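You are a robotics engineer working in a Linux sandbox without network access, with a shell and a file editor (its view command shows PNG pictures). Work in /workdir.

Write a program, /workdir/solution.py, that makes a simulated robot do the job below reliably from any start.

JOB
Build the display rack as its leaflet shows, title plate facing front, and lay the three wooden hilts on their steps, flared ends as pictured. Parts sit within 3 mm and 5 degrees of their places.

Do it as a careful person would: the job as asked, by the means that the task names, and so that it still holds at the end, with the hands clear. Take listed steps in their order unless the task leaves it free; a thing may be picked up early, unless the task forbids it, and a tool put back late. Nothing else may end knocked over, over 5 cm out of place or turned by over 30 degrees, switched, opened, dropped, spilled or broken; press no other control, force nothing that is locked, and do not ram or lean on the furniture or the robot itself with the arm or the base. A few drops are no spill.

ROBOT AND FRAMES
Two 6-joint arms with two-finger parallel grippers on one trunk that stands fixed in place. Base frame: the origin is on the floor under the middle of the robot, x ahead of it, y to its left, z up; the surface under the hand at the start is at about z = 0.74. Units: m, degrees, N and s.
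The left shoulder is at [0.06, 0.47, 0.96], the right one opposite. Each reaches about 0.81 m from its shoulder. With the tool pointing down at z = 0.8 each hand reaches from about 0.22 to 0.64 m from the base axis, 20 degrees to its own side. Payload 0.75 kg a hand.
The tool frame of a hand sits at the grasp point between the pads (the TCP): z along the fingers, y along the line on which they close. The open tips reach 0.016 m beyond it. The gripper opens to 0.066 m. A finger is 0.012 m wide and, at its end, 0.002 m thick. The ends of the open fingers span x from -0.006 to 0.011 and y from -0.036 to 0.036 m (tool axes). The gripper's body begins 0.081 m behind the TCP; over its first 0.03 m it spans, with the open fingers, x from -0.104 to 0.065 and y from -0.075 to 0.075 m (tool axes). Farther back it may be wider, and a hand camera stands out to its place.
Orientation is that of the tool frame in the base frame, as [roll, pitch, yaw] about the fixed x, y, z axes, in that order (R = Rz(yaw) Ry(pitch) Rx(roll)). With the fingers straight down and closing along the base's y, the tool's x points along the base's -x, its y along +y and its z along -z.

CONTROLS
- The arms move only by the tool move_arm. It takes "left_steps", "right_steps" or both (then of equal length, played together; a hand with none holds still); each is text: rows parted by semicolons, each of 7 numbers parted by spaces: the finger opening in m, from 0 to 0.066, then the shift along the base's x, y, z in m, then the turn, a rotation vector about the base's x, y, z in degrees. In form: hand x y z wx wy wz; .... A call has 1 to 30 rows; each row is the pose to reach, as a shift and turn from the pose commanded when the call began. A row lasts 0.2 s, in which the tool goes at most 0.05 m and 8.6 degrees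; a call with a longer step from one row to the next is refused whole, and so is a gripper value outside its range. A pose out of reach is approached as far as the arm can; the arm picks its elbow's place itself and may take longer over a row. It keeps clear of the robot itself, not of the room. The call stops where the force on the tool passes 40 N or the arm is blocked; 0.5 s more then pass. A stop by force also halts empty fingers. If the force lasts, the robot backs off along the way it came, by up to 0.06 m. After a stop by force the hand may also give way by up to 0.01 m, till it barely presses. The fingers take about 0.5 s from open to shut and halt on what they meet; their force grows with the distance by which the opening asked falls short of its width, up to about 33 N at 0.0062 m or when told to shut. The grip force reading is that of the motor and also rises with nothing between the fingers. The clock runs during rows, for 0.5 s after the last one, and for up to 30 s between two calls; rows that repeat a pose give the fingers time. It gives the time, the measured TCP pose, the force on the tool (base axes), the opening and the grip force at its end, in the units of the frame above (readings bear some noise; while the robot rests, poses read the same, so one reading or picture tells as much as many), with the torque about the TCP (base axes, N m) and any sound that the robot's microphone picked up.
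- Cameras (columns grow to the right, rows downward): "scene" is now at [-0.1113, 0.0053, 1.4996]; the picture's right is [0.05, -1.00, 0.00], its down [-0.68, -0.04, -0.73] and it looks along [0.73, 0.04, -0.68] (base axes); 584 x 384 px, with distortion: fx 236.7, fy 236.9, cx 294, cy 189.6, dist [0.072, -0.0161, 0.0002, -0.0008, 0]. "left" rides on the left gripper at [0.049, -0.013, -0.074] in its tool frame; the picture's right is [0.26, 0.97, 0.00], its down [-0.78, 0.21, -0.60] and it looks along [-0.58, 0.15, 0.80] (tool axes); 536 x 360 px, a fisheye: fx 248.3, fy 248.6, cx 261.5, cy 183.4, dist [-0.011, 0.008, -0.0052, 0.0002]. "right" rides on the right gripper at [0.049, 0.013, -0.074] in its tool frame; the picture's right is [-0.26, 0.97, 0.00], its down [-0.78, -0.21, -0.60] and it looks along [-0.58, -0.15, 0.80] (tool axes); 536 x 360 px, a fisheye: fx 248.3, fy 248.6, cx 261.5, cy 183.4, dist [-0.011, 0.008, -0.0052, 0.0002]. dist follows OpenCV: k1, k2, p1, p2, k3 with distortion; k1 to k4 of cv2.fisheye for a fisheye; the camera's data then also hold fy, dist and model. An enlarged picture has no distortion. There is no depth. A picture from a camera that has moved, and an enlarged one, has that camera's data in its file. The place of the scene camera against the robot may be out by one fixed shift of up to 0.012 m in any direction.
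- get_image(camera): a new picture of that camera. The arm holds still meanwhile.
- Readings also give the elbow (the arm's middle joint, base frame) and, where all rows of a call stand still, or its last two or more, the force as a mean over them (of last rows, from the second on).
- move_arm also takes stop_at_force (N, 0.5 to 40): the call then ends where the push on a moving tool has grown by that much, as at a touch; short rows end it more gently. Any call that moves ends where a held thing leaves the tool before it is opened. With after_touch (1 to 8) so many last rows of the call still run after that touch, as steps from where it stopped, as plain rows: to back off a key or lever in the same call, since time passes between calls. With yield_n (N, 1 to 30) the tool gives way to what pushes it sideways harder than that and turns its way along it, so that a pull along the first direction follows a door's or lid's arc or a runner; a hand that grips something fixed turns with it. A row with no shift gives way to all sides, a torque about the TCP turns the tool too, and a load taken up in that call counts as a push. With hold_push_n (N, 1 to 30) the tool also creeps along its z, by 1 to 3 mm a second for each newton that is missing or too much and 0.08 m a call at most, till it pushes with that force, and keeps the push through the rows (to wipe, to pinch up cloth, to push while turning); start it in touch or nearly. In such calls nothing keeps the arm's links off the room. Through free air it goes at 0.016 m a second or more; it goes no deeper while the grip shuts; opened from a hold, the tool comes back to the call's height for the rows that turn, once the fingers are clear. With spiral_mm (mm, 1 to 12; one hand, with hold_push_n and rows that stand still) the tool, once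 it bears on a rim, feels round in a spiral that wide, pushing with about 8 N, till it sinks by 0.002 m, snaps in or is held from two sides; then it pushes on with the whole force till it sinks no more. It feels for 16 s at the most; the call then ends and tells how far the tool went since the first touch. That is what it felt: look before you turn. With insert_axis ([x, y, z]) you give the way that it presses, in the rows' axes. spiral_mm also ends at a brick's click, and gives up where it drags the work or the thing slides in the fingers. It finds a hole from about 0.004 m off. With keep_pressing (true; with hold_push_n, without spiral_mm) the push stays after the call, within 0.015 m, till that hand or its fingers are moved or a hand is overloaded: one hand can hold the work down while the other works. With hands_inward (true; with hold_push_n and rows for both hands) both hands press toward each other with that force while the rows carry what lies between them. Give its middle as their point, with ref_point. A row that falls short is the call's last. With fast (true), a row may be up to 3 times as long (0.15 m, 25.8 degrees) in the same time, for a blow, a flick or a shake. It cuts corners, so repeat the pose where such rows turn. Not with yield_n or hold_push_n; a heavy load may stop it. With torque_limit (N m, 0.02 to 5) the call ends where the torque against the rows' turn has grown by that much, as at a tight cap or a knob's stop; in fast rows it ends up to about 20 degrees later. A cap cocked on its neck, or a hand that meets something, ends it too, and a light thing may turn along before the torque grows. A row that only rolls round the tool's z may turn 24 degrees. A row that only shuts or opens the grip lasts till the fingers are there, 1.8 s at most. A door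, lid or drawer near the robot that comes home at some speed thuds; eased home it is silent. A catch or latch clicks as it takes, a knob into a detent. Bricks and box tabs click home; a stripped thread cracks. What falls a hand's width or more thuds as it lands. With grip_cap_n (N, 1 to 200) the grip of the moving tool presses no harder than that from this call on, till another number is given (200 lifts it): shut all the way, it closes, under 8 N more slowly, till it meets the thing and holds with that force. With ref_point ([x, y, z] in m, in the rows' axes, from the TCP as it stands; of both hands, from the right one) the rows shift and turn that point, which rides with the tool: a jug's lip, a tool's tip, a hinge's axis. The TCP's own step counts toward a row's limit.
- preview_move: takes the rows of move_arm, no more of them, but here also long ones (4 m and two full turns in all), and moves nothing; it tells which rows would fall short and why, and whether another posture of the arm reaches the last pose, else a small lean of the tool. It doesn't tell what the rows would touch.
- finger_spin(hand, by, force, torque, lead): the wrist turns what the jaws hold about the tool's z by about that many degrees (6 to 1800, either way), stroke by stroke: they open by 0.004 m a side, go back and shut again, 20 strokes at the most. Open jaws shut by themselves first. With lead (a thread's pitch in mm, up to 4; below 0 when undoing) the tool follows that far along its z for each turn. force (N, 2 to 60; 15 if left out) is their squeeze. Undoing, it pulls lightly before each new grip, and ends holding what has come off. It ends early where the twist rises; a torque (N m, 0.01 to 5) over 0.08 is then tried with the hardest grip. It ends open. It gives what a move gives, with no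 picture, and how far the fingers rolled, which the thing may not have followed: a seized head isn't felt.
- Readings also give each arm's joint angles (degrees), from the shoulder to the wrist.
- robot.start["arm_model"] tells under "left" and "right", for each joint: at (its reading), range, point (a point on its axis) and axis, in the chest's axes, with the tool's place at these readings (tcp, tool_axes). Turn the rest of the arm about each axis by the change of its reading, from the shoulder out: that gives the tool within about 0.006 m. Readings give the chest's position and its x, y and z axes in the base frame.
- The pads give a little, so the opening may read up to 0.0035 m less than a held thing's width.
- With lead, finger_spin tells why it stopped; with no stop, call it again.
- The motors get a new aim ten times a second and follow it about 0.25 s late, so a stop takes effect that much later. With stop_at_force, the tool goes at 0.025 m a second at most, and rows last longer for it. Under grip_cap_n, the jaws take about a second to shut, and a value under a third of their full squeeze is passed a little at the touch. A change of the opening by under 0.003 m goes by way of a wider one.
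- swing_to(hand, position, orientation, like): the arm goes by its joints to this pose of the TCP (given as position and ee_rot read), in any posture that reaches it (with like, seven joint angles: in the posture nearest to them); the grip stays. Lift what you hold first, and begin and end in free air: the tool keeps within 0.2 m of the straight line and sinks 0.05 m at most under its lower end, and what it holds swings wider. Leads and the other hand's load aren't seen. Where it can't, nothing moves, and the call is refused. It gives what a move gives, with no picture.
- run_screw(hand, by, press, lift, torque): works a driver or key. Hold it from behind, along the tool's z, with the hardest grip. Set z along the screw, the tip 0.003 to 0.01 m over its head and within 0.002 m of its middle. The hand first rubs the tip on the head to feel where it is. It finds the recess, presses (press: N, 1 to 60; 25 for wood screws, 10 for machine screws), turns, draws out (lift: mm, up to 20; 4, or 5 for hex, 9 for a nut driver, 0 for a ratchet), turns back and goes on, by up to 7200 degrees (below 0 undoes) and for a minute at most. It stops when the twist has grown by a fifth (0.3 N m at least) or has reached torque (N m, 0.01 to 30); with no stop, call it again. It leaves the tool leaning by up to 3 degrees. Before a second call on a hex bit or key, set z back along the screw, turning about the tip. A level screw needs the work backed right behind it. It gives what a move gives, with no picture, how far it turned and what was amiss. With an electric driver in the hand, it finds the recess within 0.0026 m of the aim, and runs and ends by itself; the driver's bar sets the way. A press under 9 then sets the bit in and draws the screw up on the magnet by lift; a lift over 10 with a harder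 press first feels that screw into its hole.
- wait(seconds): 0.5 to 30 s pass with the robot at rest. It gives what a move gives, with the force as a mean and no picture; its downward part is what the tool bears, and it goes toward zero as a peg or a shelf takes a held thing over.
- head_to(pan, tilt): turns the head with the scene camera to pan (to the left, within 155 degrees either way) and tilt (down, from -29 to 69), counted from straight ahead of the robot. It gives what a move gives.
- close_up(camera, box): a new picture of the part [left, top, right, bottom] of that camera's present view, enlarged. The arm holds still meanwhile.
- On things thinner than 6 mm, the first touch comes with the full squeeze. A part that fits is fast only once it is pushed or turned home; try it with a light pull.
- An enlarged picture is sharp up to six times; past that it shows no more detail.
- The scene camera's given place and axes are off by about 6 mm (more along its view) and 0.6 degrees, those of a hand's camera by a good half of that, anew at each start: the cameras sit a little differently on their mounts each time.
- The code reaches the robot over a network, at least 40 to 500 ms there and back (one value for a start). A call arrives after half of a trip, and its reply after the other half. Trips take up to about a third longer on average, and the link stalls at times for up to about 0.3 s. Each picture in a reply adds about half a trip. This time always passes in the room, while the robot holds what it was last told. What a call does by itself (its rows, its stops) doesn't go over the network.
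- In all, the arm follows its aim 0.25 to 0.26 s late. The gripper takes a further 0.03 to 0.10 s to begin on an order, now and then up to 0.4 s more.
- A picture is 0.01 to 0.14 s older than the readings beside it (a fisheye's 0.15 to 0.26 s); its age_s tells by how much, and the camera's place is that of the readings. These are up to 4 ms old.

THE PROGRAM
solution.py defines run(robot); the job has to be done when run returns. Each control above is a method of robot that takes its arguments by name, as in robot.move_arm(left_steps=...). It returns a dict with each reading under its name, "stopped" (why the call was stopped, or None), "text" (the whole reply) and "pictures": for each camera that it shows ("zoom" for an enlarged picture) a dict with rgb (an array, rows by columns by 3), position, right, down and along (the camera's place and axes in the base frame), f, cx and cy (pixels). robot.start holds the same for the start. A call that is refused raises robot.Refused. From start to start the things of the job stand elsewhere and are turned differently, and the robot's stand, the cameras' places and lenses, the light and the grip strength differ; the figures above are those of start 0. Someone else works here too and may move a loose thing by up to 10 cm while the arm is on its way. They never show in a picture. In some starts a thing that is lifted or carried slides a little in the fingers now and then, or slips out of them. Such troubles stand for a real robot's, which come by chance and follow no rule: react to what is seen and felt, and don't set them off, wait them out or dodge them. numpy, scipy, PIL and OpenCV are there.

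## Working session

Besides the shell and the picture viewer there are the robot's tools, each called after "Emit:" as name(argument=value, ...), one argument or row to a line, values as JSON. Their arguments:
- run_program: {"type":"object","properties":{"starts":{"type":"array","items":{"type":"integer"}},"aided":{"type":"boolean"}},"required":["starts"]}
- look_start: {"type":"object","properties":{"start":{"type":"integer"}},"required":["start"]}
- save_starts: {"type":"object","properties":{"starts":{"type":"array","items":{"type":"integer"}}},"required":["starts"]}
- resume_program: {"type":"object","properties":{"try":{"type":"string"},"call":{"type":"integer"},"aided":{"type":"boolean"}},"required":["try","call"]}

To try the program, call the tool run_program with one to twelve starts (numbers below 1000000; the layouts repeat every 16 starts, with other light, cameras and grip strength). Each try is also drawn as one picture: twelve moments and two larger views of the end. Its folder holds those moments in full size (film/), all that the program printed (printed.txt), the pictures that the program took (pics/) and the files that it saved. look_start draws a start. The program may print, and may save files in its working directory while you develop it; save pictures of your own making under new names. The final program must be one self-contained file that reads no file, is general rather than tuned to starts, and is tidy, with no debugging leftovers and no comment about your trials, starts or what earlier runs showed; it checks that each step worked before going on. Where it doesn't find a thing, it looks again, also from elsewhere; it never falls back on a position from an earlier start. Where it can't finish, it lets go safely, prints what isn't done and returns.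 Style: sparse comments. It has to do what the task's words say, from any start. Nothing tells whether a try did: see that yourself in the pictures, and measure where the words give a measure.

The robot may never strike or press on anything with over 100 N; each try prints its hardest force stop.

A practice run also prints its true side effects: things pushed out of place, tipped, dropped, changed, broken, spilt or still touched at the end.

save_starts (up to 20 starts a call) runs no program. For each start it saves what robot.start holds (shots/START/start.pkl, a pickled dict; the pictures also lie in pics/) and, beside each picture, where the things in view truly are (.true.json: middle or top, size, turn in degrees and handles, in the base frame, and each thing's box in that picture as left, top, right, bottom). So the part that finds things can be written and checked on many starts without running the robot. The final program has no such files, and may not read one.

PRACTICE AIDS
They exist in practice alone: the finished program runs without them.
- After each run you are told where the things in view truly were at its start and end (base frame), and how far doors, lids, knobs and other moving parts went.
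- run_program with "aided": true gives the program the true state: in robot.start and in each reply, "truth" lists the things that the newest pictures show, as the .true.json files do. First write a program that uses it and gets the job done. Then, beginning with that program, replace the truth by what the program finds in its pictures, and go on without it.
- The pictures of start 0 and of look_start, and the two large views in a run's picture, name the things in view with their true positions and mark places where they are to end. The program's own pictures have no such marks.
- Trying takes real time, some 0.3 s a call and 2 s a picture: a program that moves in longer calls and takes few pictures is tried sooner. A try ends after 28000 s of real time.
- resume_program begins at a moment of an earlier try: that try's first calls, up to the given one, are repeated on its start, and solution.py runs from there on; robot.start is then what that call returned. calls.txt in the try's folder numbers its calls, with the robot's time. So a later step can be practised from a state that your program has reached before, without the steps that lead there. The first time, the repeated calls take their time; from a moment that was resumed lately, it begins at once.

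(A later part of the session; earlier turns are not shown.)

```bash
cd /workdir; cat src/e_arm.py
```

```text
# ---------------------------------------------------------------- one arm, calibrated by what its camera sees

FRICTION = np.radians([0.29, 0.28, 0.44, 0.12, 0.08, 0.22])
LOAD_FRICTION = np.radians([0, 0.073, 0, 0, 0, 0])
SAG = np.radians([0, 0.17, 0.2, 1.5, 0.8, 0])
WANDER, EMPTY = spread(0.6, 0.12), 0.9
DOWN = np.diag([-1.0, 1, -1])
FOREARM_SHAPE = Shape().block((-45, 45), (-35, 35), (-20, 310))
UPPER_ARM_SHAPE = Shape().block((-35, 85), (-40, 40), (0, 330))
HAND_POINTS = np.vstack([PALM_SHAPES[1].points, PALM_SHAPES[-1].points, FINGER_SHAPES[1].points + 0.02 * EY,
                         FINGER_SHAPES[-1].points - 0.02 * EY, [(x, y, -HAND) for x in (-0.04, 0.04) for y in (-0.04, 0.04)]])


class Trouble(Exception):
    pass


class Arm:
    """Poses are in the kit's frame. The error state holds base, joint, local and mount offsets."""

    def __init__(self, robot, side, arms):
        self.robot, self.side, self.name, self.arms = robot, side, "left" if side > 0 else "right", arms
        arms[side] = self
        start = robot.start
        self.chain = Chain(start["arm_model"][self.name], start["chest position"])
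        self.base, self.mount = np.eye(4), nominal_mount(side)
        self.told = [offset(self.mount, inv(read_pose(start, self.name)) @ camera_pose(start["pictures"][self.name]))]
        self.mount_quality = 0.4
        self.error = np.zeros(24)
        self.doubt = np.diag(np.r_[spread(9, 0.7), np.radians(np.full(6, 1.6)), WANDER, spread(0.5, 0.3)] ** 2)
        self.camera = Frame()
        self.tool = Frame(inv(self.mount), self.camera, PALM_SHAPES[side])
        self.fingers = [Frame(None, self.tool, FINGER_SHAPES[s], grow=0.8 * MM) for s in SIDES]
        self.held, self.q, self.opening, self.astray = None, None, WIDEST, True
        self.bias, self.way = np.zeros(6), np.zeros(6)
        self.rest = self.solve(pose([0.2, 0.62 * side, 1.08], DOWN))
        self.read(start)
        self.calibrate(View(start["pictures"][self.name], self.camera))
        self.anchor()

    # -- model

    def calibrate(self, view):
        """Finds the camera's place on the hand from the empty fingers."""
        fingers = [Frame(f.T, self.tool, f.shape) for f in self.fingers]
        self.tool.T = inv(nominal_mount(self.side))
        self.tool.expect(carried(spread(3, 0.4), self.tool.T))
        quality = Fit([view], fingers, fingers, [self.tool]).search().refine().quality()[0]
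        if quality > self.mount_quality:
            self.mount, self.mount_quality = inv(self.tool.T), quality
        self.tool.T = inv(nudge(self.mount, self.error[18:]))
        self.place(self.q)

    def camera_at(self, q, error=None):
        e = self.error if error is None else error
        pivot = pose(self.chain.shoulder)
        base = self.base @ nudge(pivot, e[:6]) @ inv(pivot)
        return nudge(nudge(base @ self.chain.fk(q + e[6:12]), e[12:18]) @ self.mount, e[18:])

    def tool_at(self, q):
        return self.camera_at(q) @ self.tool.T

    def tool_for(self, X):
        """The tool's pose that puts the held part at X."""
        return X @ inv(self.held.T) @ self.tool.T

    def solve(self, T, margin=0.05):
        """Joint readings that put the tool there, with the wrist well off its singular posture."""
        e, pivot = self.error, pose(self.chain.shoulder)
        base = self.base @ nudge(pivot, e[:6]) @ inv(pivot)
        for q in self.chain.solutions(inv(base) @ T @ inv(nudge(np.eye(4), e[12:18])), margin):
            if q[4] > 0.1 + 2 * margin and q[2] > 0.3 + 2 * margin:
                return q - e[6:12] if self.room(q - e[6:12]) > 0.4 * margin else None
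        return None

    def room(self, q):
        """How much nearer to its own trunk the robot would let the hand come."""
        x, y, z = apply(self.chain.fk(q), HAND_POINTS).T / MM
        r = np.hypot(x - 60, np.abs(y) - 470)
        beside, above = np.array([x - 171, x - 140, r - 101, r - 29]), z - np.array([[816], [875], [872], [991]])
        return (np.maximum(beside, above).min() - 26) * MM

    def sensitivity(self):
        T = self.camera_at(self.q)
        return np.array([offset(T, self.camera_at(self.q, self.error + d)) for d in np.eye(24) * 1e-5]).T / 1e-5

    def place(self, q):
        if self.q is not None:
            keep = np.ones(24)
            keep[12:18] = np.exp(-np.linalg.norm(q - self.q) / 0.5)
            self.error, self.doubt = self.error * keep, self.doubt * np.outer(keep, keep)
            self.doubt[12:18, 12:18] += np.diag((1 - keep[12:18] ** 2) * WANDER ** 2)
        self.q, self.camera.T = q, self.camera_at(q)

    def predict(self):
        self.J = self.sensitivity()
        self.expected = self.J @ self.doubt @ self.J.T + np.diag(spread(0.15, 0.04) ** 2)
        return self.camera.expect(self.expected, self.camera_at(self.q))

    def learn(self):
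        gain = self.doubt @ self.J.T @ np.linalg.inv(self.expected)
        self.error = self.error + gain @ offset(self.camera.mean, self.camera.T)
        self.doubt = self.doubt - gain @ (self.expected - self.camera.cov) @ gain.T
        self.tool.T = inv(nudge(self.mount, self.error[18:]))

    def hand(self, T, opening):
        return fingers_at(T, opening) + [(T, self.tool.shape)]

    def limbs(self, q):
        upper = self.base[:3, :3] @ rz(self.chain.way * q[0]) @ ry(q[1])
        shoulder = apply(self.base, self.chain.shoulder)
        return [(pose(shoulder + upper @ UPPER_ARM, upper @ ry(q[2])), FOREARM_SHAPE),
                (pose(shoulder, upper), UPPER_ARM_SHAPE)]

    def body(self, q, opening=None):
        T = self.tool_at(q)
        load = [(T @ inv(self.tool.world) @ self.held.world, self.held.shape)] if self.held else []
        return self.hand(T, self.width if opening is None else opening) + load + self.limbs(q)

    # -- controls

    def read(self, reply):
        self.width = reply[self.name + "_grip_width"] / MM
        for s, finger in zip(SIDES, self.fingers):
            finger.T = at(0, s * self.width / 2, 0)
        self.place(self.chain.from_reading(reply[self.name + "_joint angles"], read_pose(reply, self.name)))

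    def picture(self):
        """A new view. Its camera data also tell where the joints have come to rest."""
        picture = self.robot.get_image(camera=self.name)["pictures"][self.name]
        read, nominal = self.chain.fk(self.q), nominal_mount(self.side)
        self.told.append(offset(nominal, inv(read) @ camera_pose(picture)))
        T = camera_pose(picture) @ inv(nudge(nominal, np.median(self.told, axis=0)))
        self.place(self.q + np.linalg.lstsq(self.chain.jacobian(self.q), offset(read, T), rcond=1e-3)[0])
        return View(picture, self.camera)

    def call(self, control, **arguments):
        try:
            reply = control(**arguments)
        except self.robot.Refused as refusal:
            self.astray = True
            raise Trouble("the %s arm refuses: %s" % (self.name, refusal))
        for arm in self.arms.values():
            arm.read(reply)
        return reply

    def anchor(self):
        """Makes the commanded pose a known one, where the arm is."""
        self.way = np.zeros(6)
        for lift in (0, 0.005, 0.015, 0.03):
            q = self.q + self.lead(self.q, self.way) - [0, lift, 0, 0, 0, 0]
            self.aim = np.clip(q, self.chain.low + 0.002, self.chain.high - 0.002)
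            T = self.chain.fk(self.aim)
            turn = Rotation.from_matrix(T[:3, :3]).as_euler("xyz", degrees=True)
            with contextlib.suppress(Trouble):
                self.call(self.robot.swing_to, hand=self.name, position=T[:3, 3].tolist(), orientation=turn.tolist(),
                          like=np.degrees(np.insert(self.aim, 2, 0)).tolist())
                self.astray = False
                return
        self.aim = self.q

    def send(self, aims, opening=None, **options):
        """Plays commanded joint angles as rows."""
        self.opening = self.opening if opening is None else opening
        for k in range(0, len(aims), 30):
            start, rows, batch = self.chain.fk(self.aim), [], aims[k:k + 30]
            for T in map(self.chain.fk, batch):
                row = np.r_[self.opening * MM, T[:3, 3] - start[:3, 3], np.degrees(logr(T[:3, :3] @ start[:3, :3].T))]
                rows.append(" ".join("%.6f" % v for v in row))
            reply = self.call(self.robot.move_arm, **{self.name + "_steps": ";".join(rows)}, **options)
            self.aim = batch[-1]
            if reply["stopped"] or "out of reach" in reply["text"]:
                self.anchor()
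                raise Trouble("the %s arm was stopped: %s" % (self.name, reply["stopped"] or "out of reach"))
            if self.held and self.width < EMPTY:
                raise Trouble("the %s slipped out" % self.held.name)

    def play(self, q):
        """The middle and the half width of the band in which a command leaves the joints standing."""
        T, axes, points = self.chain.links(q)
        weights = [(2, 7.8, blend(pose(points[1]), pose(points[2]), 0.75)[:3, 3]),
                   (3, 7.2, 0.38 * points[2] + 0.62 * points[3]), (6, 7.4, points[3] + 0.095 * T[:3, 2])]
        load = sum(w * (np.arange(6) < n) * np.cross(axes, p - points)[:, 2] for n, w, p in weights)
        return self.bias + SAG * load, FRICTION + LOAD_FRICTION * np.abs(load)

    def lead(self, q, way):
        """How far the command must lie from joints that last went that way."""
        middle, band = self.play(q)
        return middle + way * band

    def take_stock(self, since, learn=0.0):
        """Notes where in their play the joints stand."""
        middle, band = self.play(self.q)
        pull = self.aim - self.q - middle
        driven = np.trunc(self.way) * (self.q - since) > np.radians(0.1)
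        self.bias = np.clip(self.bias + learn * driven * (pull - self.way * band), -0.012, 0.012)
        self.way = np.where(driven, self.way, np.clip(pull / band, -1, 1))

    def follow(self, path, speed=1.0, rest=0, touching=False, **options):
        """Goes through joint readings, leading each joint by its friction and sag."""
        if self.astray:
            self.anchor()
        path = np.vstack([self.q, path])
        fine = np.vstack([np.linspace(a, b, 2 + int(np.abs(b - a).max() / 0.03))[1:] for a, b in zip(path, path[1:])])
        fine = np.vstack([self.q, fine])
        poses = [self.chain.fk(q) for q in fine]
        cost = [max(d / 0.036, a / 6.5) + 1e-6 for d, a in map(gap, poses, poses[1:])]
        cost = np.r_[0, np.cumsum(cost)] / speed
        s = np.linspace(0, 1, 2 + int(1.25 * cost[-1]))[1:]
        s = cost[-1] * (s - 0.4 * np.sin(2 * np.pi * s) / (2 * np.pi))
        farthest, since, aims = self.q, self.q, []
        for q in np.array([np.interp(s, cost, column) for column in fine.T]).T:
            farthest = np.where(np.trunc(self.way) * (q - farthest) > 0, q, farthest)
            turns = np.abs(q - farthest) > np.radians(0.04)
            self.way = np.where(turns, np.sign(q - farthest), self.way)
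            since, farthest = np.where(turns, farthest, since), np.where(turns, q, farthest)
            aims.append(q + self.lead(q, self.way))
        self.send(self.shorten(aims) + aims[-1:] * rest, **options)
        self.take_stock(since, 0 if touching else 0.3)

    def shorten(self, aims):
        rows = [self.aim]
        for aim in aims:
            d, a = gap(self.chain.fk(rows[-1]), self.chain.fk(aim))
            rows.extend(np.linspace(rows[-1], aim, 2 + int(max(d / 0.046, a / 8)))[1:])
        return rows[1:]

    def line(self, T, start=None, margin=0.0):
        """Joint readings along a straight way of the tool, or None."""
        A = self.tool_at(self.q) if start is None else start
        d, a = gap(A, T)
        path = [self.solve(blend(A, T, s), margin=margin) for s in np.linspace(0, 1, 2 + int(max(d / 0.012, a / 5)))[1:]]
        if any(q is None for q in path) or np.abs(np.diff(path, axis=0)).max(initial=0) > 0.7:
            return None
        return path

    def glide(self, T, speed=0.4, **options):
        path = self.line(T)
        if path is None or np.abs(path[0] - self.q).max() > 0.7:
            raise Trouble("the %s arm can't get there in a straight line" % self.name)
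        self.follow(path, speed, **options)

    def motion(self, q, point):
        """How a point that rides with the tool shifts and turns by the joints."""
        T, axes, points = self.chain.links(q + self.error[6:12])
        R = self.base[:3, :3]
        local = apply(inv(self.tool_at(q)), point)
        return np.vstack([R @ np.cross(axes, apply(T, local) - points).T, R @ axes.T])

    def inch(self, point, targets, way):
        """Takes a point that rides with the tool through places nearby and returns where it is due.

        The command only shifts, since any turn of it makes the tool waver, and the joints' play is allowed for.
        """
        rng, aims, T = np.random.default_rng(0), [], self.chain.fk(self.aim)
        motion, band = self.motion(self.q, point)[:3], self.play(self.q)[1]
        rates = np.linalg.inv(self.chain.jacobian(self.aim))[:, :3] @ T[:3, :3].T
        for target in targets:
            plain = best = (target - point) @ self.base[:3, :3]
            for width in (1.5, 0.6, 0.2, 0.05):
                shifts = np.vstack([best, rng.normal(best, width * MM, (300, 3))])
                pull = self.way * band + shifts @ rates.T
                due = point + (pull - np.clip(pull, -band, band)) @ motion.T
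                miss = (due - target) @ (np.eye(3) - 0.7 * np.outer(way, way))
                k = np.argmin((miss ** 2).sum(1) + 0.01 * ((shifts - plain) ** 2).sum(1))
                best = shifts[k]
            T, point, self.way = shifted(T, best), due[k], np.clip(pull[k] / band, -1, 1)
            aims.append(min(self.chain.solutions(T, -0.05), key=lambda q: np.abs(q - self.aim).sum()))
        since = self.q
        self.send(aims)
        self.take_stock(since)
        return point

    def stir(self, moves):
        """Goes through small moves of the tool, on top of whatever push the command holds."""
        T, start, last, aims = self.tool_at(self.q), self.q, self.q, []
        base = self.aim - self.lead(self.q, self.way)
        for q in (self.solve(move @ T, margin=0.0) for move in moves):
            if q is not None:
                self.way = np.where(np.abs(q - last) > np.radians(0.02), np.sign(q - last), self.way)
                aims, last = aims + [base + q - start + self.lead(q, self.way)] * 2, q
        self.send(aims)

    def grip(self, opening):
        self.send([self.aim] * 2, opening)

    def relax(self):
        """Takes the push off what the tool bears on."""
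        self.way = np.zeros(6)
        self.send(self.shorten([self.q + self.lead(self.q, self.way)]))

    def route(self, goal, obstacles, opening=None, margin=22 * MM):
        """Waypoints to the goal that keep clear: straight out of tight places, and over the top if need be."""
        def clearance(q):
            return obstacles.clearance(self.body(q, opening), min(self.room(q) + 4 * MM, 80 * MM), -6 * MM)

        def free(a, b):
            sweep, s = max(np.abs(b - a) @ [0.7, 0.7, 0.5, 0.25, 0.25, 0.12], 1e-6), 0.0
            while s < 1:
                room = clearance(a + s * (b - a))
                if room < need:
                    return False
                s += (room - need + 15 * MM) / sweep
            return True

        def exits(q):
            T, near = self.tool_at(q), clearance(q)
            inward = unit((apply(self.base, self.chain.shoulder) - T[:3, 3]) * [1, 1, 0])
            found = [([q], near)]
            for length, way in itertools.product((0.04, 0.09, 0.16, 0.24), (EZ, -T[:3, 2], unit(EZ + inward))):
                path = self.line(shifted(T, length * way), T)
                if path is not None and np.abs(path[-1] - q).max() < 1.2:
                    rooms = [clearance(p) for p in path[::2] + path[-1:]]
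                    if min(rooms) > min(near, margin) - 2.5 * MM:
                        found.append(([q] + path, rooms[-1]))
            return found

        starts, ends = exits(self.q), exits(goal)
        rng = np.random.default_rng(0)
        for need in (margin, margin / 2, margin / 5):
            pairs = [(a, b) for (a, room_a), (b, room_b) in itertools.product(starts, ends) if min(room_a, room_b) > need]
            for a, b in sorted(pairs, key=lambda p: len(p[0]) + len(p[1]))[:40]:
                if free(a[-1], b[-1]):
                    return a[1:] + b[::-1]
            for _ in range(60 if pairs else 0):
                a, b = pairs[rng.integers(len(pairs))]
                via = (a[-1] + b[-1]) / 2 + rng.normal([0, -0.5, 0, 0, 0, 0], 0.35)
                via = np.clip(via, np.maximum(self.chain.low + 0.1, [-9, -9, 0.5, -9, 0.3, -9]), self.chain.high - 0.1)
                if clearance(via) > need and free(a[-1], via) and free(via, b[-1]):
                    return a[1:] + [via] + b[::-1]
        raise Trouble("the %s arm finds no clear way" % self.name)
```

```bash
cd /workdir; cat src/g_find.py src/d_parts.py
```

```text
# ---------------------------------------------------------------- finding parts

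class Overhead(View):
    """What one eye saw of a rectangle of the table, redrawn as if it looked straight down."""

    def __init__(self, views, low, high, pitch):
        self.eye, self.pitch = views[0].frame.world[:3, 3], pitch
        x, y = np.meshgrid(np.arange(low[0], high[0], pitch), np.arange(high[1], low[1], -pitch))
        P = np.dstack([x, y, 0 * x])
        rgb, seen = np.zeros(P.shape, np.float32), np.zeros(x.shape, np.uint8)
        for view in views:
            uv = view.project(P)
            here = view.inside(uv, 2)
            blur = round(0.3 * pitch * view.f[0] / self.eye[2], 1)
            rgb[here], seen[here] = lookup(view.smooth(blur * (blur > 0.5)), uv[here]), 1
        super().__init__(dict(rgb=rgb, f=self.eye[2] / pitch, cx=(self.eye[0] - low[0]) / pitch,
                              cy=(high[1] - self.eye[1]) / pitch), Frame(pose(self.eye, np.diag([1.0, -1, -1]))))
        self.ground, self.seen = P, cv2.erode(seen, np.ones((5, 5), np.uint8))

    def showing(self, things):
        """A mask that leaves out what these things cover."""
        P = self.ground[1::3, 1::3]
        covered = hidden(self.eye, P.reshape(-1, 3), things).reshape(P.shape[:2]).astype(np.uint8)
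        return 1 - cv2.dilate(cv2.resize(covered, tuple(self.size), interpolation=cv2.INTER_NEAREST), np.ones((3, 3), np.uint8))

    def prepare(self, likeness):
        """Edge strength near each pixel for 16 directions, first of either sign and then darker inside."""
        self.alike = cv2.dilate(likeness.astype(np.float32), np.ones((5, 5), np.uint8)) * self.seen
        level = np.log(self.image + 12)
        gx, gy = (cv2.Sobel(level, cv2.CV_32F, i, 1 - i, scale=1 / 8) for i in (1, 0))
        xx, xy, yy = ((a * b).mean(-1) for a, b in ((gx, gx), (gx, gy), (gy, gy)))
        maps = np.zeros((2, 16) + self.seen.shape, np.float32)
        for k in range(16):
            c, s = np.float32([np.cos(k * np.pi / 8), np.sin(k * np.pi / 8)])
            along = c * c * xx + 2 * c * s * xy + s * s * yy
            edge = along / (along + 5 * (xx + yy - along) + 0.04 ** 2) * self.alike
            for signed, e in enumerate((edge, edge * ((c * gx + s * gy).sum(-1) > 0))):
                maps[signed, k] = cv2.GaussianBlur(e, (0, 0), 0.9)
        self.maps = maps.ravel()
        return self

    def scores(self, shape, T, reach, spacing):
        """How well the edges of a shape fit at each shift of up to so many pixels."""
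        thing = Frame(T, shape=shape)
        m = Marks(self, thing, [thing], spacing)
        steps, (w, h) = np.arange(-reach, reach + 1), self.size
        if len(m) < 8:
            return np.zeros((len(steps), len(steps)))
        turn = np.rint(np.arctan2(m.normal[:, 1], m.normal[:, 0]) * 8 / np.pi).astype(int) % 16
        index = (turn + 16 * (m.sign != 0)) * w * h + np.rint(m.uv).astype(int) @ [1, w]
        found = self.maps.take(index[:, None] + (steps[:, None] * w + steps).ravel(), mode="clip")
        return (m.weight @ found / (m.weight.sum() + 2)).reshape(len(steps), -1)

    def proposals(self, kind, poses, spots, reach):
        """Scores and poses of the best fits round each spot, the best first."""
        out, n = [], int(reach / self.pitch) + 1
        for spot in spots:
            u, v = np.rint(self.project(spot)).astype(int)
            if self.alike[max(v - n, 0):v + n, max(u - n, 0):u + n].sum() * self.pitch ** 2 < 0.3 * kind.radius ** 2:
                continue
            starts = [shifted(T, spot) for T in poses]
            all_scores = np.array([self.scores(kind.shape, T, n, kind.radius / self.pitch / 4) for T in starts])
            for _ in range(6):
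                k, i, j = np.unravel_index(all_scores.argmax(), all_scores.shape)
                scale = self.pitch * (1 - apply(starts[k], kind.centre)[2] / self.eye[2])
                out.append((all_scores[k, i, j], shifted(starts[k], np.array([j - n, n - i, 0]) * scale)))
                all_scores[:, max(i - 3, 0):i + 4, max(j - 3, 0):j + 4] = 0
        return sorted(out, key=lambda p: -p[0])


def grid(low, high, step):
    x, y = (np.linspace(a, b, 1 + max(1, int(np.ceil((b - a) / step)))) for a, b in zip(low[:2], high[:2]))
    return np.array([(a, b, 0) for a in (x[1:] + x[:-1]) / 2 for b in (y[1:] + y[:-1]) / 2])


FLAT, TUMBLED = spread([2, 2, 0.4], [0.4, 0.4, 5]), spread(5, 7)
AREA = np.array([[-0.27, -0.56], [0.3, 0.54]])


class Part(Frame):
    def __init__(self, kind, T, sigma):
        super().__init__(T, None, kind.shape, kind.name)
        self.kind, self.placed, self.merit, self.misses = kind, False, 0.0, []
        self.loosen(sigma)

    @property
    def centre(self):
        return apply(self.world, self.kind.centre)

    def loosen(self, sigma):
        """A prior about the part's middle, in the kit's axes."""
        return self.expect(carried(sigma, shifted(self.world, -self.centre)))

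    def rate(self, fit):
        """The merit, from 0 to 1, tells how well the edges and the colour bear the pose out."""
        marks, self.merit = [m for m in fit.marks if m.thing is self], 0.0
        if marks:
            quality, count = fit.quality(self)
            whole = sum(len(Marks(m.view, self, [self])) for m in marks)
            alike = np.concatenate([np.max([self.kind.likeness(lookup(m.view.image, m.uv + k * MM * m.scale[:, None] * m.normal),
                                                               m.view.mat) for k in (-2, 2)], axis=0) for m in marks])
            self.merit = quality * min(1, 2.5 * count / max(whole, 1), 2.0 * alike.mean(), count / 25)
        return self.merit


class Bench:
    """What is known of the things on the table, in the kit's frame."""

    def __init__(self, robot):
        self.robot, self.kinds = robot, sorts()
        self.mat, self.room = Frame(shape=mat_shape()), Frame(shape=room_shape())
        self.plinth = Frame(shape=plinth_shape())
        self.plinth.play = spread([0.4, 0.4, 0.02], [0.01, 0.01, 0.1])
        self.parts, self.refuted, self.head, self.whole = [], [], None, None

    @property
    def things(self):
        return [self.mat, self.plinth] + self.parts

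    def loose(self, kind):
        return [p for p in self.parts if p.kind is kind and not p.placed]

    def missing(self, kind):
        return kind.count - sum(p.kind is kind for p in self.parts)

    def balance(self, views):
        """Notes the mat's colour in views from one eye."""
        P = grid((-0.17, -0.42), (0.29, 0.41), 0.02) + EZ * MM
        P = P[~hidden(views[0].frame.world[:3, 3], P, self.things + [self.room] + views[0].bystanders)]
        seen = np.vstack([lookup(v.image, uv)[v.inside(uv)] for v in views for uv in [v.project(P)]])
        for view in views:
            view.mat = np.median(seen if len(seen) > 10 else view.image.reshape(-1, 3), axis=0)

    def zooms(self, view, P):
        """Enlarged pictures from the head that cover these points."""
        uv = view.project(P)
        uv = uv[view.inside(uv)]
        tile, low, high = view.size * 0.58 * view.f[0] / view.size[0], uv.min(0), uv.max(0)
        counts = np.maximum(np.ceil(((high - low) / tile - 0.1) / 0.9), 1).astype(int)
        last = np.clip(high - tile, 0, view.size - tile)
        corners = map(np.array, itertools.product(*map(np.linspace, np.minimum(low, last), last, counts)))
        boxes = [np.r_[c, c + tile].astype(int).tolist() for c in corners if ((uv >= c) & (uv < c + tile)).all(1).sum() > 3]
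        return [View(self.robot.close_up(camera="scene", box=box)["pictures"]["zoom"], view.frame) for box in boxes]

    def close_up(self, point, bystanders):
        """The sharpest picture from the head round this point."""
        tile = self.whole.size / 5.5
        corner = np.clip(self.whole.project(point) - tile / 2, 0, self.whole.size - tile)
        reply = self.robot.close_up(camera="scene", box=np.r_[corner, corner + tile].astype(int).tolist())
        view = View(reply["pictures"]["zoom"], self.head.expect(spread(0.5, 0.04)))
        view.bystanders = bystanders
        return view

    def find_kit(self):
        """Fixes the kit's frame. Returns the pose of the robot's base in it."""
        kit = Shape(0)
        kit.rows, kit.solids = self.mat.shape.rows[:8] + self.plinth.shape.rows, self.plinth.shape.solids
        kit = Kind("kit", 1, kit, None, [], [], [])
        for pan, tilt in ((0, 47), (0, 40), (15, 52), (-15, 52)):
            self.robot.head_to(pan=pan, tilt=tilt)
            picture = self.robot.get_image(camera="scene")["pictures"]["scene"]
            guess = shifted(camera_pose(picture), [-0.5, 0, -0.752])
            self.head = Frame(guess)
            self.whole = View(picture, self.head)
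            plan = Overhead([self.whole], (-0.55, -0.75), (0.6, 0.75), 0.004)
            plan.prepare(plan.seen)
            poses = [at(0, 0, 0, yaw) for yaw in np.arange(-12, 13, 2)]
            for _, T in plan.proposals(kit, poses, grid((-0.21, -0.21), (0.21, 0.21), 0.14), 0.072)[:8]:
                self.head.T = inv(T) @ guess
                self.head.expect(np.diag(spread(6, 0.6) ** 2) + carried(spread([4, 4, 2], [0.2, 0.2, 1.5]), self.head.T))
                if Fit([self.whole], self.things, self.things, [self.head]).search().refine().quality()[0] > 0.42:
                    return self.head.T @ inv(camera_pose(picture))
        raise Trouble("the plinth is nowhere to be seen")

    def photograph(self, bystanders):
        views = self.zooms(self.whole, grid(*AREA, 0.04))
        for view in views:
            view.bystanders = bystanders
        self.head.expect(4 * self.head.cov + np.diag(spread(0.5, 0.05) ** 2))
        Fit(views, self.things, self.things + [self.room], [self.head]).search(2).refine()
        self.balance(views)
        return views

    def supported(self, kind, T, eye):
        """The pose moved along the line of sight onto the plinth, the mat or the table."""
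        centre = apply(T, kind.centre)
        for level, thing in ((PLINTH_TOP, self.plinth), (0.0, self.mat), (TABLE, None)):
            move = (centre - eye) * level * MM / (centre[2] - eye[2])
            if thing is None or thing.shape.solids[0].distance((centre + move) * [1, 1, 0] - EZ * MM * np.sign(0.5 - level)) < 0:
                return shifted(T, move)

    def examine(self, kind, T, views, sigma):
        part = Part(kind, T, sigma)
        part.rate(Fit(views, [part], self.things + [self.room, part], [part]).search(2, 400).refine((2.0, 0.9)))
        return part

    def overlaps(self, part):
        others = Obstacles(solids_of((p.world, p.shape) for p in self.parts + [self.plinth]))
        twin = any(np.linalg.norm(p.centre - part.centre) < 12 * MM for p in self.parts)
        return twin or others.clearance([(part.world, part.shape)], 0.0) < -3 * MM

    def candidates(self, kind, views, area, downs, sigma):
        """Fitted guesses at parts of this kind in the area that lie with one of these sides down."""
        border = kind.radius + 0.06
        plan = Overhead(views, area[0] - border, area[1] + border, kind.pitch)
        known = [p for p in self.parts if p.kind.colour == kind.colour] + views[0].bystanders
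        plan.prepare(kind.likeness(plan.image, views[0].mat) * plan.showing(known))
        step = np.clip(0.16 * plan.eye[2], 0.05, 0.12)
        proposals = plan.proposals(kind, kind.rests(downs), grid(*area, step), step / 2)
        found, tried = [], []
        for score, T in proposals:
            T = self.supported(kind, T, plan.eye)
            centre = apply(T, kind.centre)
            rivals = sum(np.linalg.norm(centre - c) < 0.6 * kind.radius for c in tried)
            if score > max(0.22, 0.55 * proposals[0][0]) and rivals < 3 + len(downs) // 3 and len(tried) < 14 + 5 * self.missing(kind):
                tried.append(centre)
                found.append(self.examine(kind, T, views, sigma))
        return found

    def hunt(self, kinds, views, area=AREA, thorough=False, enough=0.6):
        """Adds the missing parts of these kinds, and those that could be taken for them, that the views show."""
        kinds = [k for k in self.kinds if any(k.colour == other.colour for other in kinds)]
        self.adopt([self.examine(k, T, views, spread([1, 1, 0.4], [0.4, 0.4, 1]))
                    for k in kinds if self.missing(k) for T in k.homes], max(enough, 0.6))
        found = []
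        for kind in filter(self.missing, kinds):
            found += self.candidates(kind, views, area, kind.downs if thorough else kind.downs[:2], FLAT)
        self.adopt(found, max(enough, 0.7) if thorough else enough)
        for kind in filter(self.missing, kinds) if thorough else ():
            found += self.candidates(kind, views, area, kind.downs + kind.leanings(), TUMBLED)
        self.adopt(found, enough)

    def adopt(self, found, enough):
        for part in sorted(found, key=lambda p: -p.merit):
            doubted = sum(p.kind is part.kind and np.linalg.norm(p.centre - part.centre) < 15 * MM for p in self.refuted)
            if part.merit > enough + 0.1 * doubted and self.missing(part.kind) and not self.overlaps(part):
                self.parts.append(part)


# ---------------------------------------------------------------- the kit, in mm from the middle of the plinth's place

TABLE, PLINTH_TOP = -12.0, 19.0
SLOT_X, SLOT_Y, UPRIGHT_X, PLATE_X = 12.5, 70.0, 13.3, -82.5
STEPS = [(-50.0, 30.0), (0.0, 60.0), (50.0, 90.0)]
WINDOW_X, WINDOW_Z, RAIL_HOLE = 47.0, 46.0, 91.0
HILT_REST, PLATE_DEPTH = 25.0, 8.0
SIDES = (-1, 1)


def mat_shape():
    s = Shape().box((-177.3, 342), (-439.5, 419.4), (TABLE, 0), 0.5, weight=0.3)
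    for i, j in itertools.product(SIDES, SIDES):
        for x, y in ((106, 120), (67.5, 158.5)):
            s.turned([(0, 7.5), (11, 7.5), (11, 0)], i * x, j * y, creases=(1,))

    def holder(x, y, length, width, height):
        return s.box((x - length / 2, x + length / 2), (y - width / 2, y + width / 2), (0, height), 0.6)

    for x, y in itertools.product((-137.5, -65.5), (210, 275, 340)):
        holder(x, y, 36.5, 25.5, 12).slot(x, y, 12, 21, 10)
    for x in (12.5, 92.5):
        holder(x, 355, 24.7, 24.7, 20.6).bore(x, 355, 20.6, 4.5)
    for y in (215, 285):
        holder(57.5, y, 97.4, 29.2, 15.3)
    for y in (-245, -365):
        holder(112.5, y, 28, 8, 10)
    for x, y, i in itertools.product((-122.5, -47.5, 27.5), (-250, -370), SIDES):
        s.block((x + i * 11, x + i * 21), (y - 5, y + 5), (0, 13))
    return holder(-152.5, 0, 14.3, 91, 7.5)


def room_shape():
    s = Shape().block((-400, 900), (-1000, 1000), (-200, TABLE))
    s.block((-400, 900), (505, 1000), (TABLE, 70))
    return s.solid([(x, y, z) for x, z in ((148, 0), (250, 330), (330, 0)) for y in (-222, 163)])


def plinth_shape():
    s = Shape(1).box((-97.3, 97.3), (-150, 150), (0, PLINTH_TOP), 1.0)
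    for j in SIDES:
        s.slot(SLOT_X, j * SLOT_Y, PLINTH_TOP, 80.6, 12.6)
    return s.slot(PLATE_X, 0, PLINTH_TOP, 4.0, 81.2)


def tenon(s, half, width, depth):
    s.slab([(-half, -depth), (half, -depth), (half, 0), (-half, 0)], width, 0.4, skip=(2,))
    return s.block((-half, half), (-width, width), (-depth, 1))


def upright_shape():
    s = Shape().slab([(-75, 0), (75, 0), (75, 89.8), (25, 89.8), (25, 59.9), (-25, 59.9), (-25, 30), (-75, 30)], 9.5, 0.5)
    for x, z in STEPS:
        s.block((x - 25, 75), (-9.5, 9.5), (0, z)).slot(x, 0, z, 20.5, 9.4)
    for j in SIDES:
        s.rim([[WINDOW_X + i * 12.4, j * 9.5, WINDOW_Z + k * 7.3] for i, k in ((-1, -1), (1, -1), (1, 1), (-1, 1))], j * EY)
    return tenon(s, 40, 6, 15)


def saddle_shape():
    outline = [(-21, 0), (21, 0), (21, 20.2), (16.4, 20.2), (0, 3.9), (-16.4, 20.2), (-21, 20.2)]
    s = Shape(1).slab(outline, 8, 0.5)
    for i in SIDES:
        s.solid([(i * x, y, z) for x, z in outline[1:5] + [(0, 0)] for y in (-8, 8)])
    return tenon(s, 10, 4.5, 10.3)


def peg_shape():
    p = [(0, 0), (0, 3.6), (20.2, 3.6), (20.2, 10.4), (24.7, 10.4), (29.5, 5.65), (43.4, 5.65), (49, 7.4),
         (58.4, 7.4), (60, 6.5), (60, 0)]
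    return Shape(1).turned(p, creases=(4,), body=[p[:3], p[3:6], p[5:7], p[6:]])


def rail_shape():
    s = Shape().faceted([(i * (114 + d), j * (12 - d), k * (6.8 - d))
                         for i, j, k, d in itertools.product(SIDES, SIDES, SIDES, (0, 2))], 0.5)
    for i, up in itertools.product(SIDES, SIDES):
        s.bore(i * RAIL_HOLE, 0, up * 6.8, 4.05, up)
    return s


def plate_shape():
    return Shape().box((-1.45, 1.45), (-40, 40), (0, 30), 0.2, foot=1)


def hilt_shape():
    knob = [(-105, 0), (-105, 7.5), (-99, 14), (-95, 14), (-92, 13), (-88, 15), (-46, 15), (-42, 15), (-41, 15)]
    flare = [(33, 15), (34, 15), (38, 15), (83, 15), (86, 10), (92, 10), (97, 19), (105, 19), (105, 0)]
    s = Shape().turned(knob, creases=(6, 7)).turned(flare, creases=(1, 2), body=[flare[:5], flare[4:6], flare[5:]])
    return s.turned([(-41, 16.5), (33, 16.5)], outline=False)


# ---------------------------------------------------------------- the gripper, in mm in the tool's axes

WIDEST, TIP = 66.0, np.array([3.0, 0, 16.0])


def finger_shape(side):
    def face(x, z, back=0.0):
        return np.array([x, side * (0.1012 * (16 - z) - 0.22 + back), z])

    inner, s = unit([0, -side, -0.1]), Shape(1)
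    a, b, c = face(7.9, 16), face(-1.8, 16), face(1.9, -1.55)
    s.edge(b, face(-25.5, -50.4), inner, unit([-1, 0, 0.28])).edge(a, b, inner, EZ)
    s.edge(face(7.9, 16, 2), [14.4, side * 15.5, -15.4], unit([1, 0, 0.2]), unit([0, side, 0.45]))
    s.edge(c, face(-17, -54.4), inner, unit([1, 0, -0.3]), -1, 0.6, 1)
    s.edge(c, face(6.8, -26), inner, unit([-1, 0, -0.2]), -1, 0.6)
    blade = ((7.9, 16, 2), (-1.8, 16, 2), (18, -34, 20), (-20, -34, 20))
    root = ((18, -34, 20), (-20, -34, 20), (27, -45, 19), (-28, -48, 19), (27, -58, 18), (-28, -58, 18),
            (18, -72, 17), (-21, -72, 17))
    for piece in (blade, root):
        s.solid([face(x, z, k * back) for x, z, back in piece for k in (0, 1)])
    return s


def palm_shape(side):
    s = Shape().block((-26, 26), (-75, 75), (-102, -70)).block((-42, 30), (-25, 25), (-175, -80))
    s.solid([(x, y - side * 13, z) for x, z in ((26, -76), (49, -71), (63, -84), (49, -97), (26, -92)) for y in (-12, 12)])
    return s.solid([(x, y, z) for x, z in ((-41, -110), (-74, -106), (-111, -92), (-121, -117), (-84, -139), (-41, -136))
                    for y in (-25, 25)])


def nominal_mount(side):
    return camera_pose(dict(position=[0.0485, -0.013 * side, -0.0742], right=[0.26 * side, 0.966, 0],
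                            down=[-0.775, 0.207 * side, -0.6], along=[-0.58, 0.153 * side, 0.8]))


FINGER_SHAPES = {side: finger_shape(side) for side in SIDES}
PALM_SHAPES = {side: palm_shape(side) for side in SIDES}


def fingers_at(T, opening):
    return [(T @ at(0, s * opening / 2, 0), FINGER_SHAPES[s]) for s in SIDES]
```

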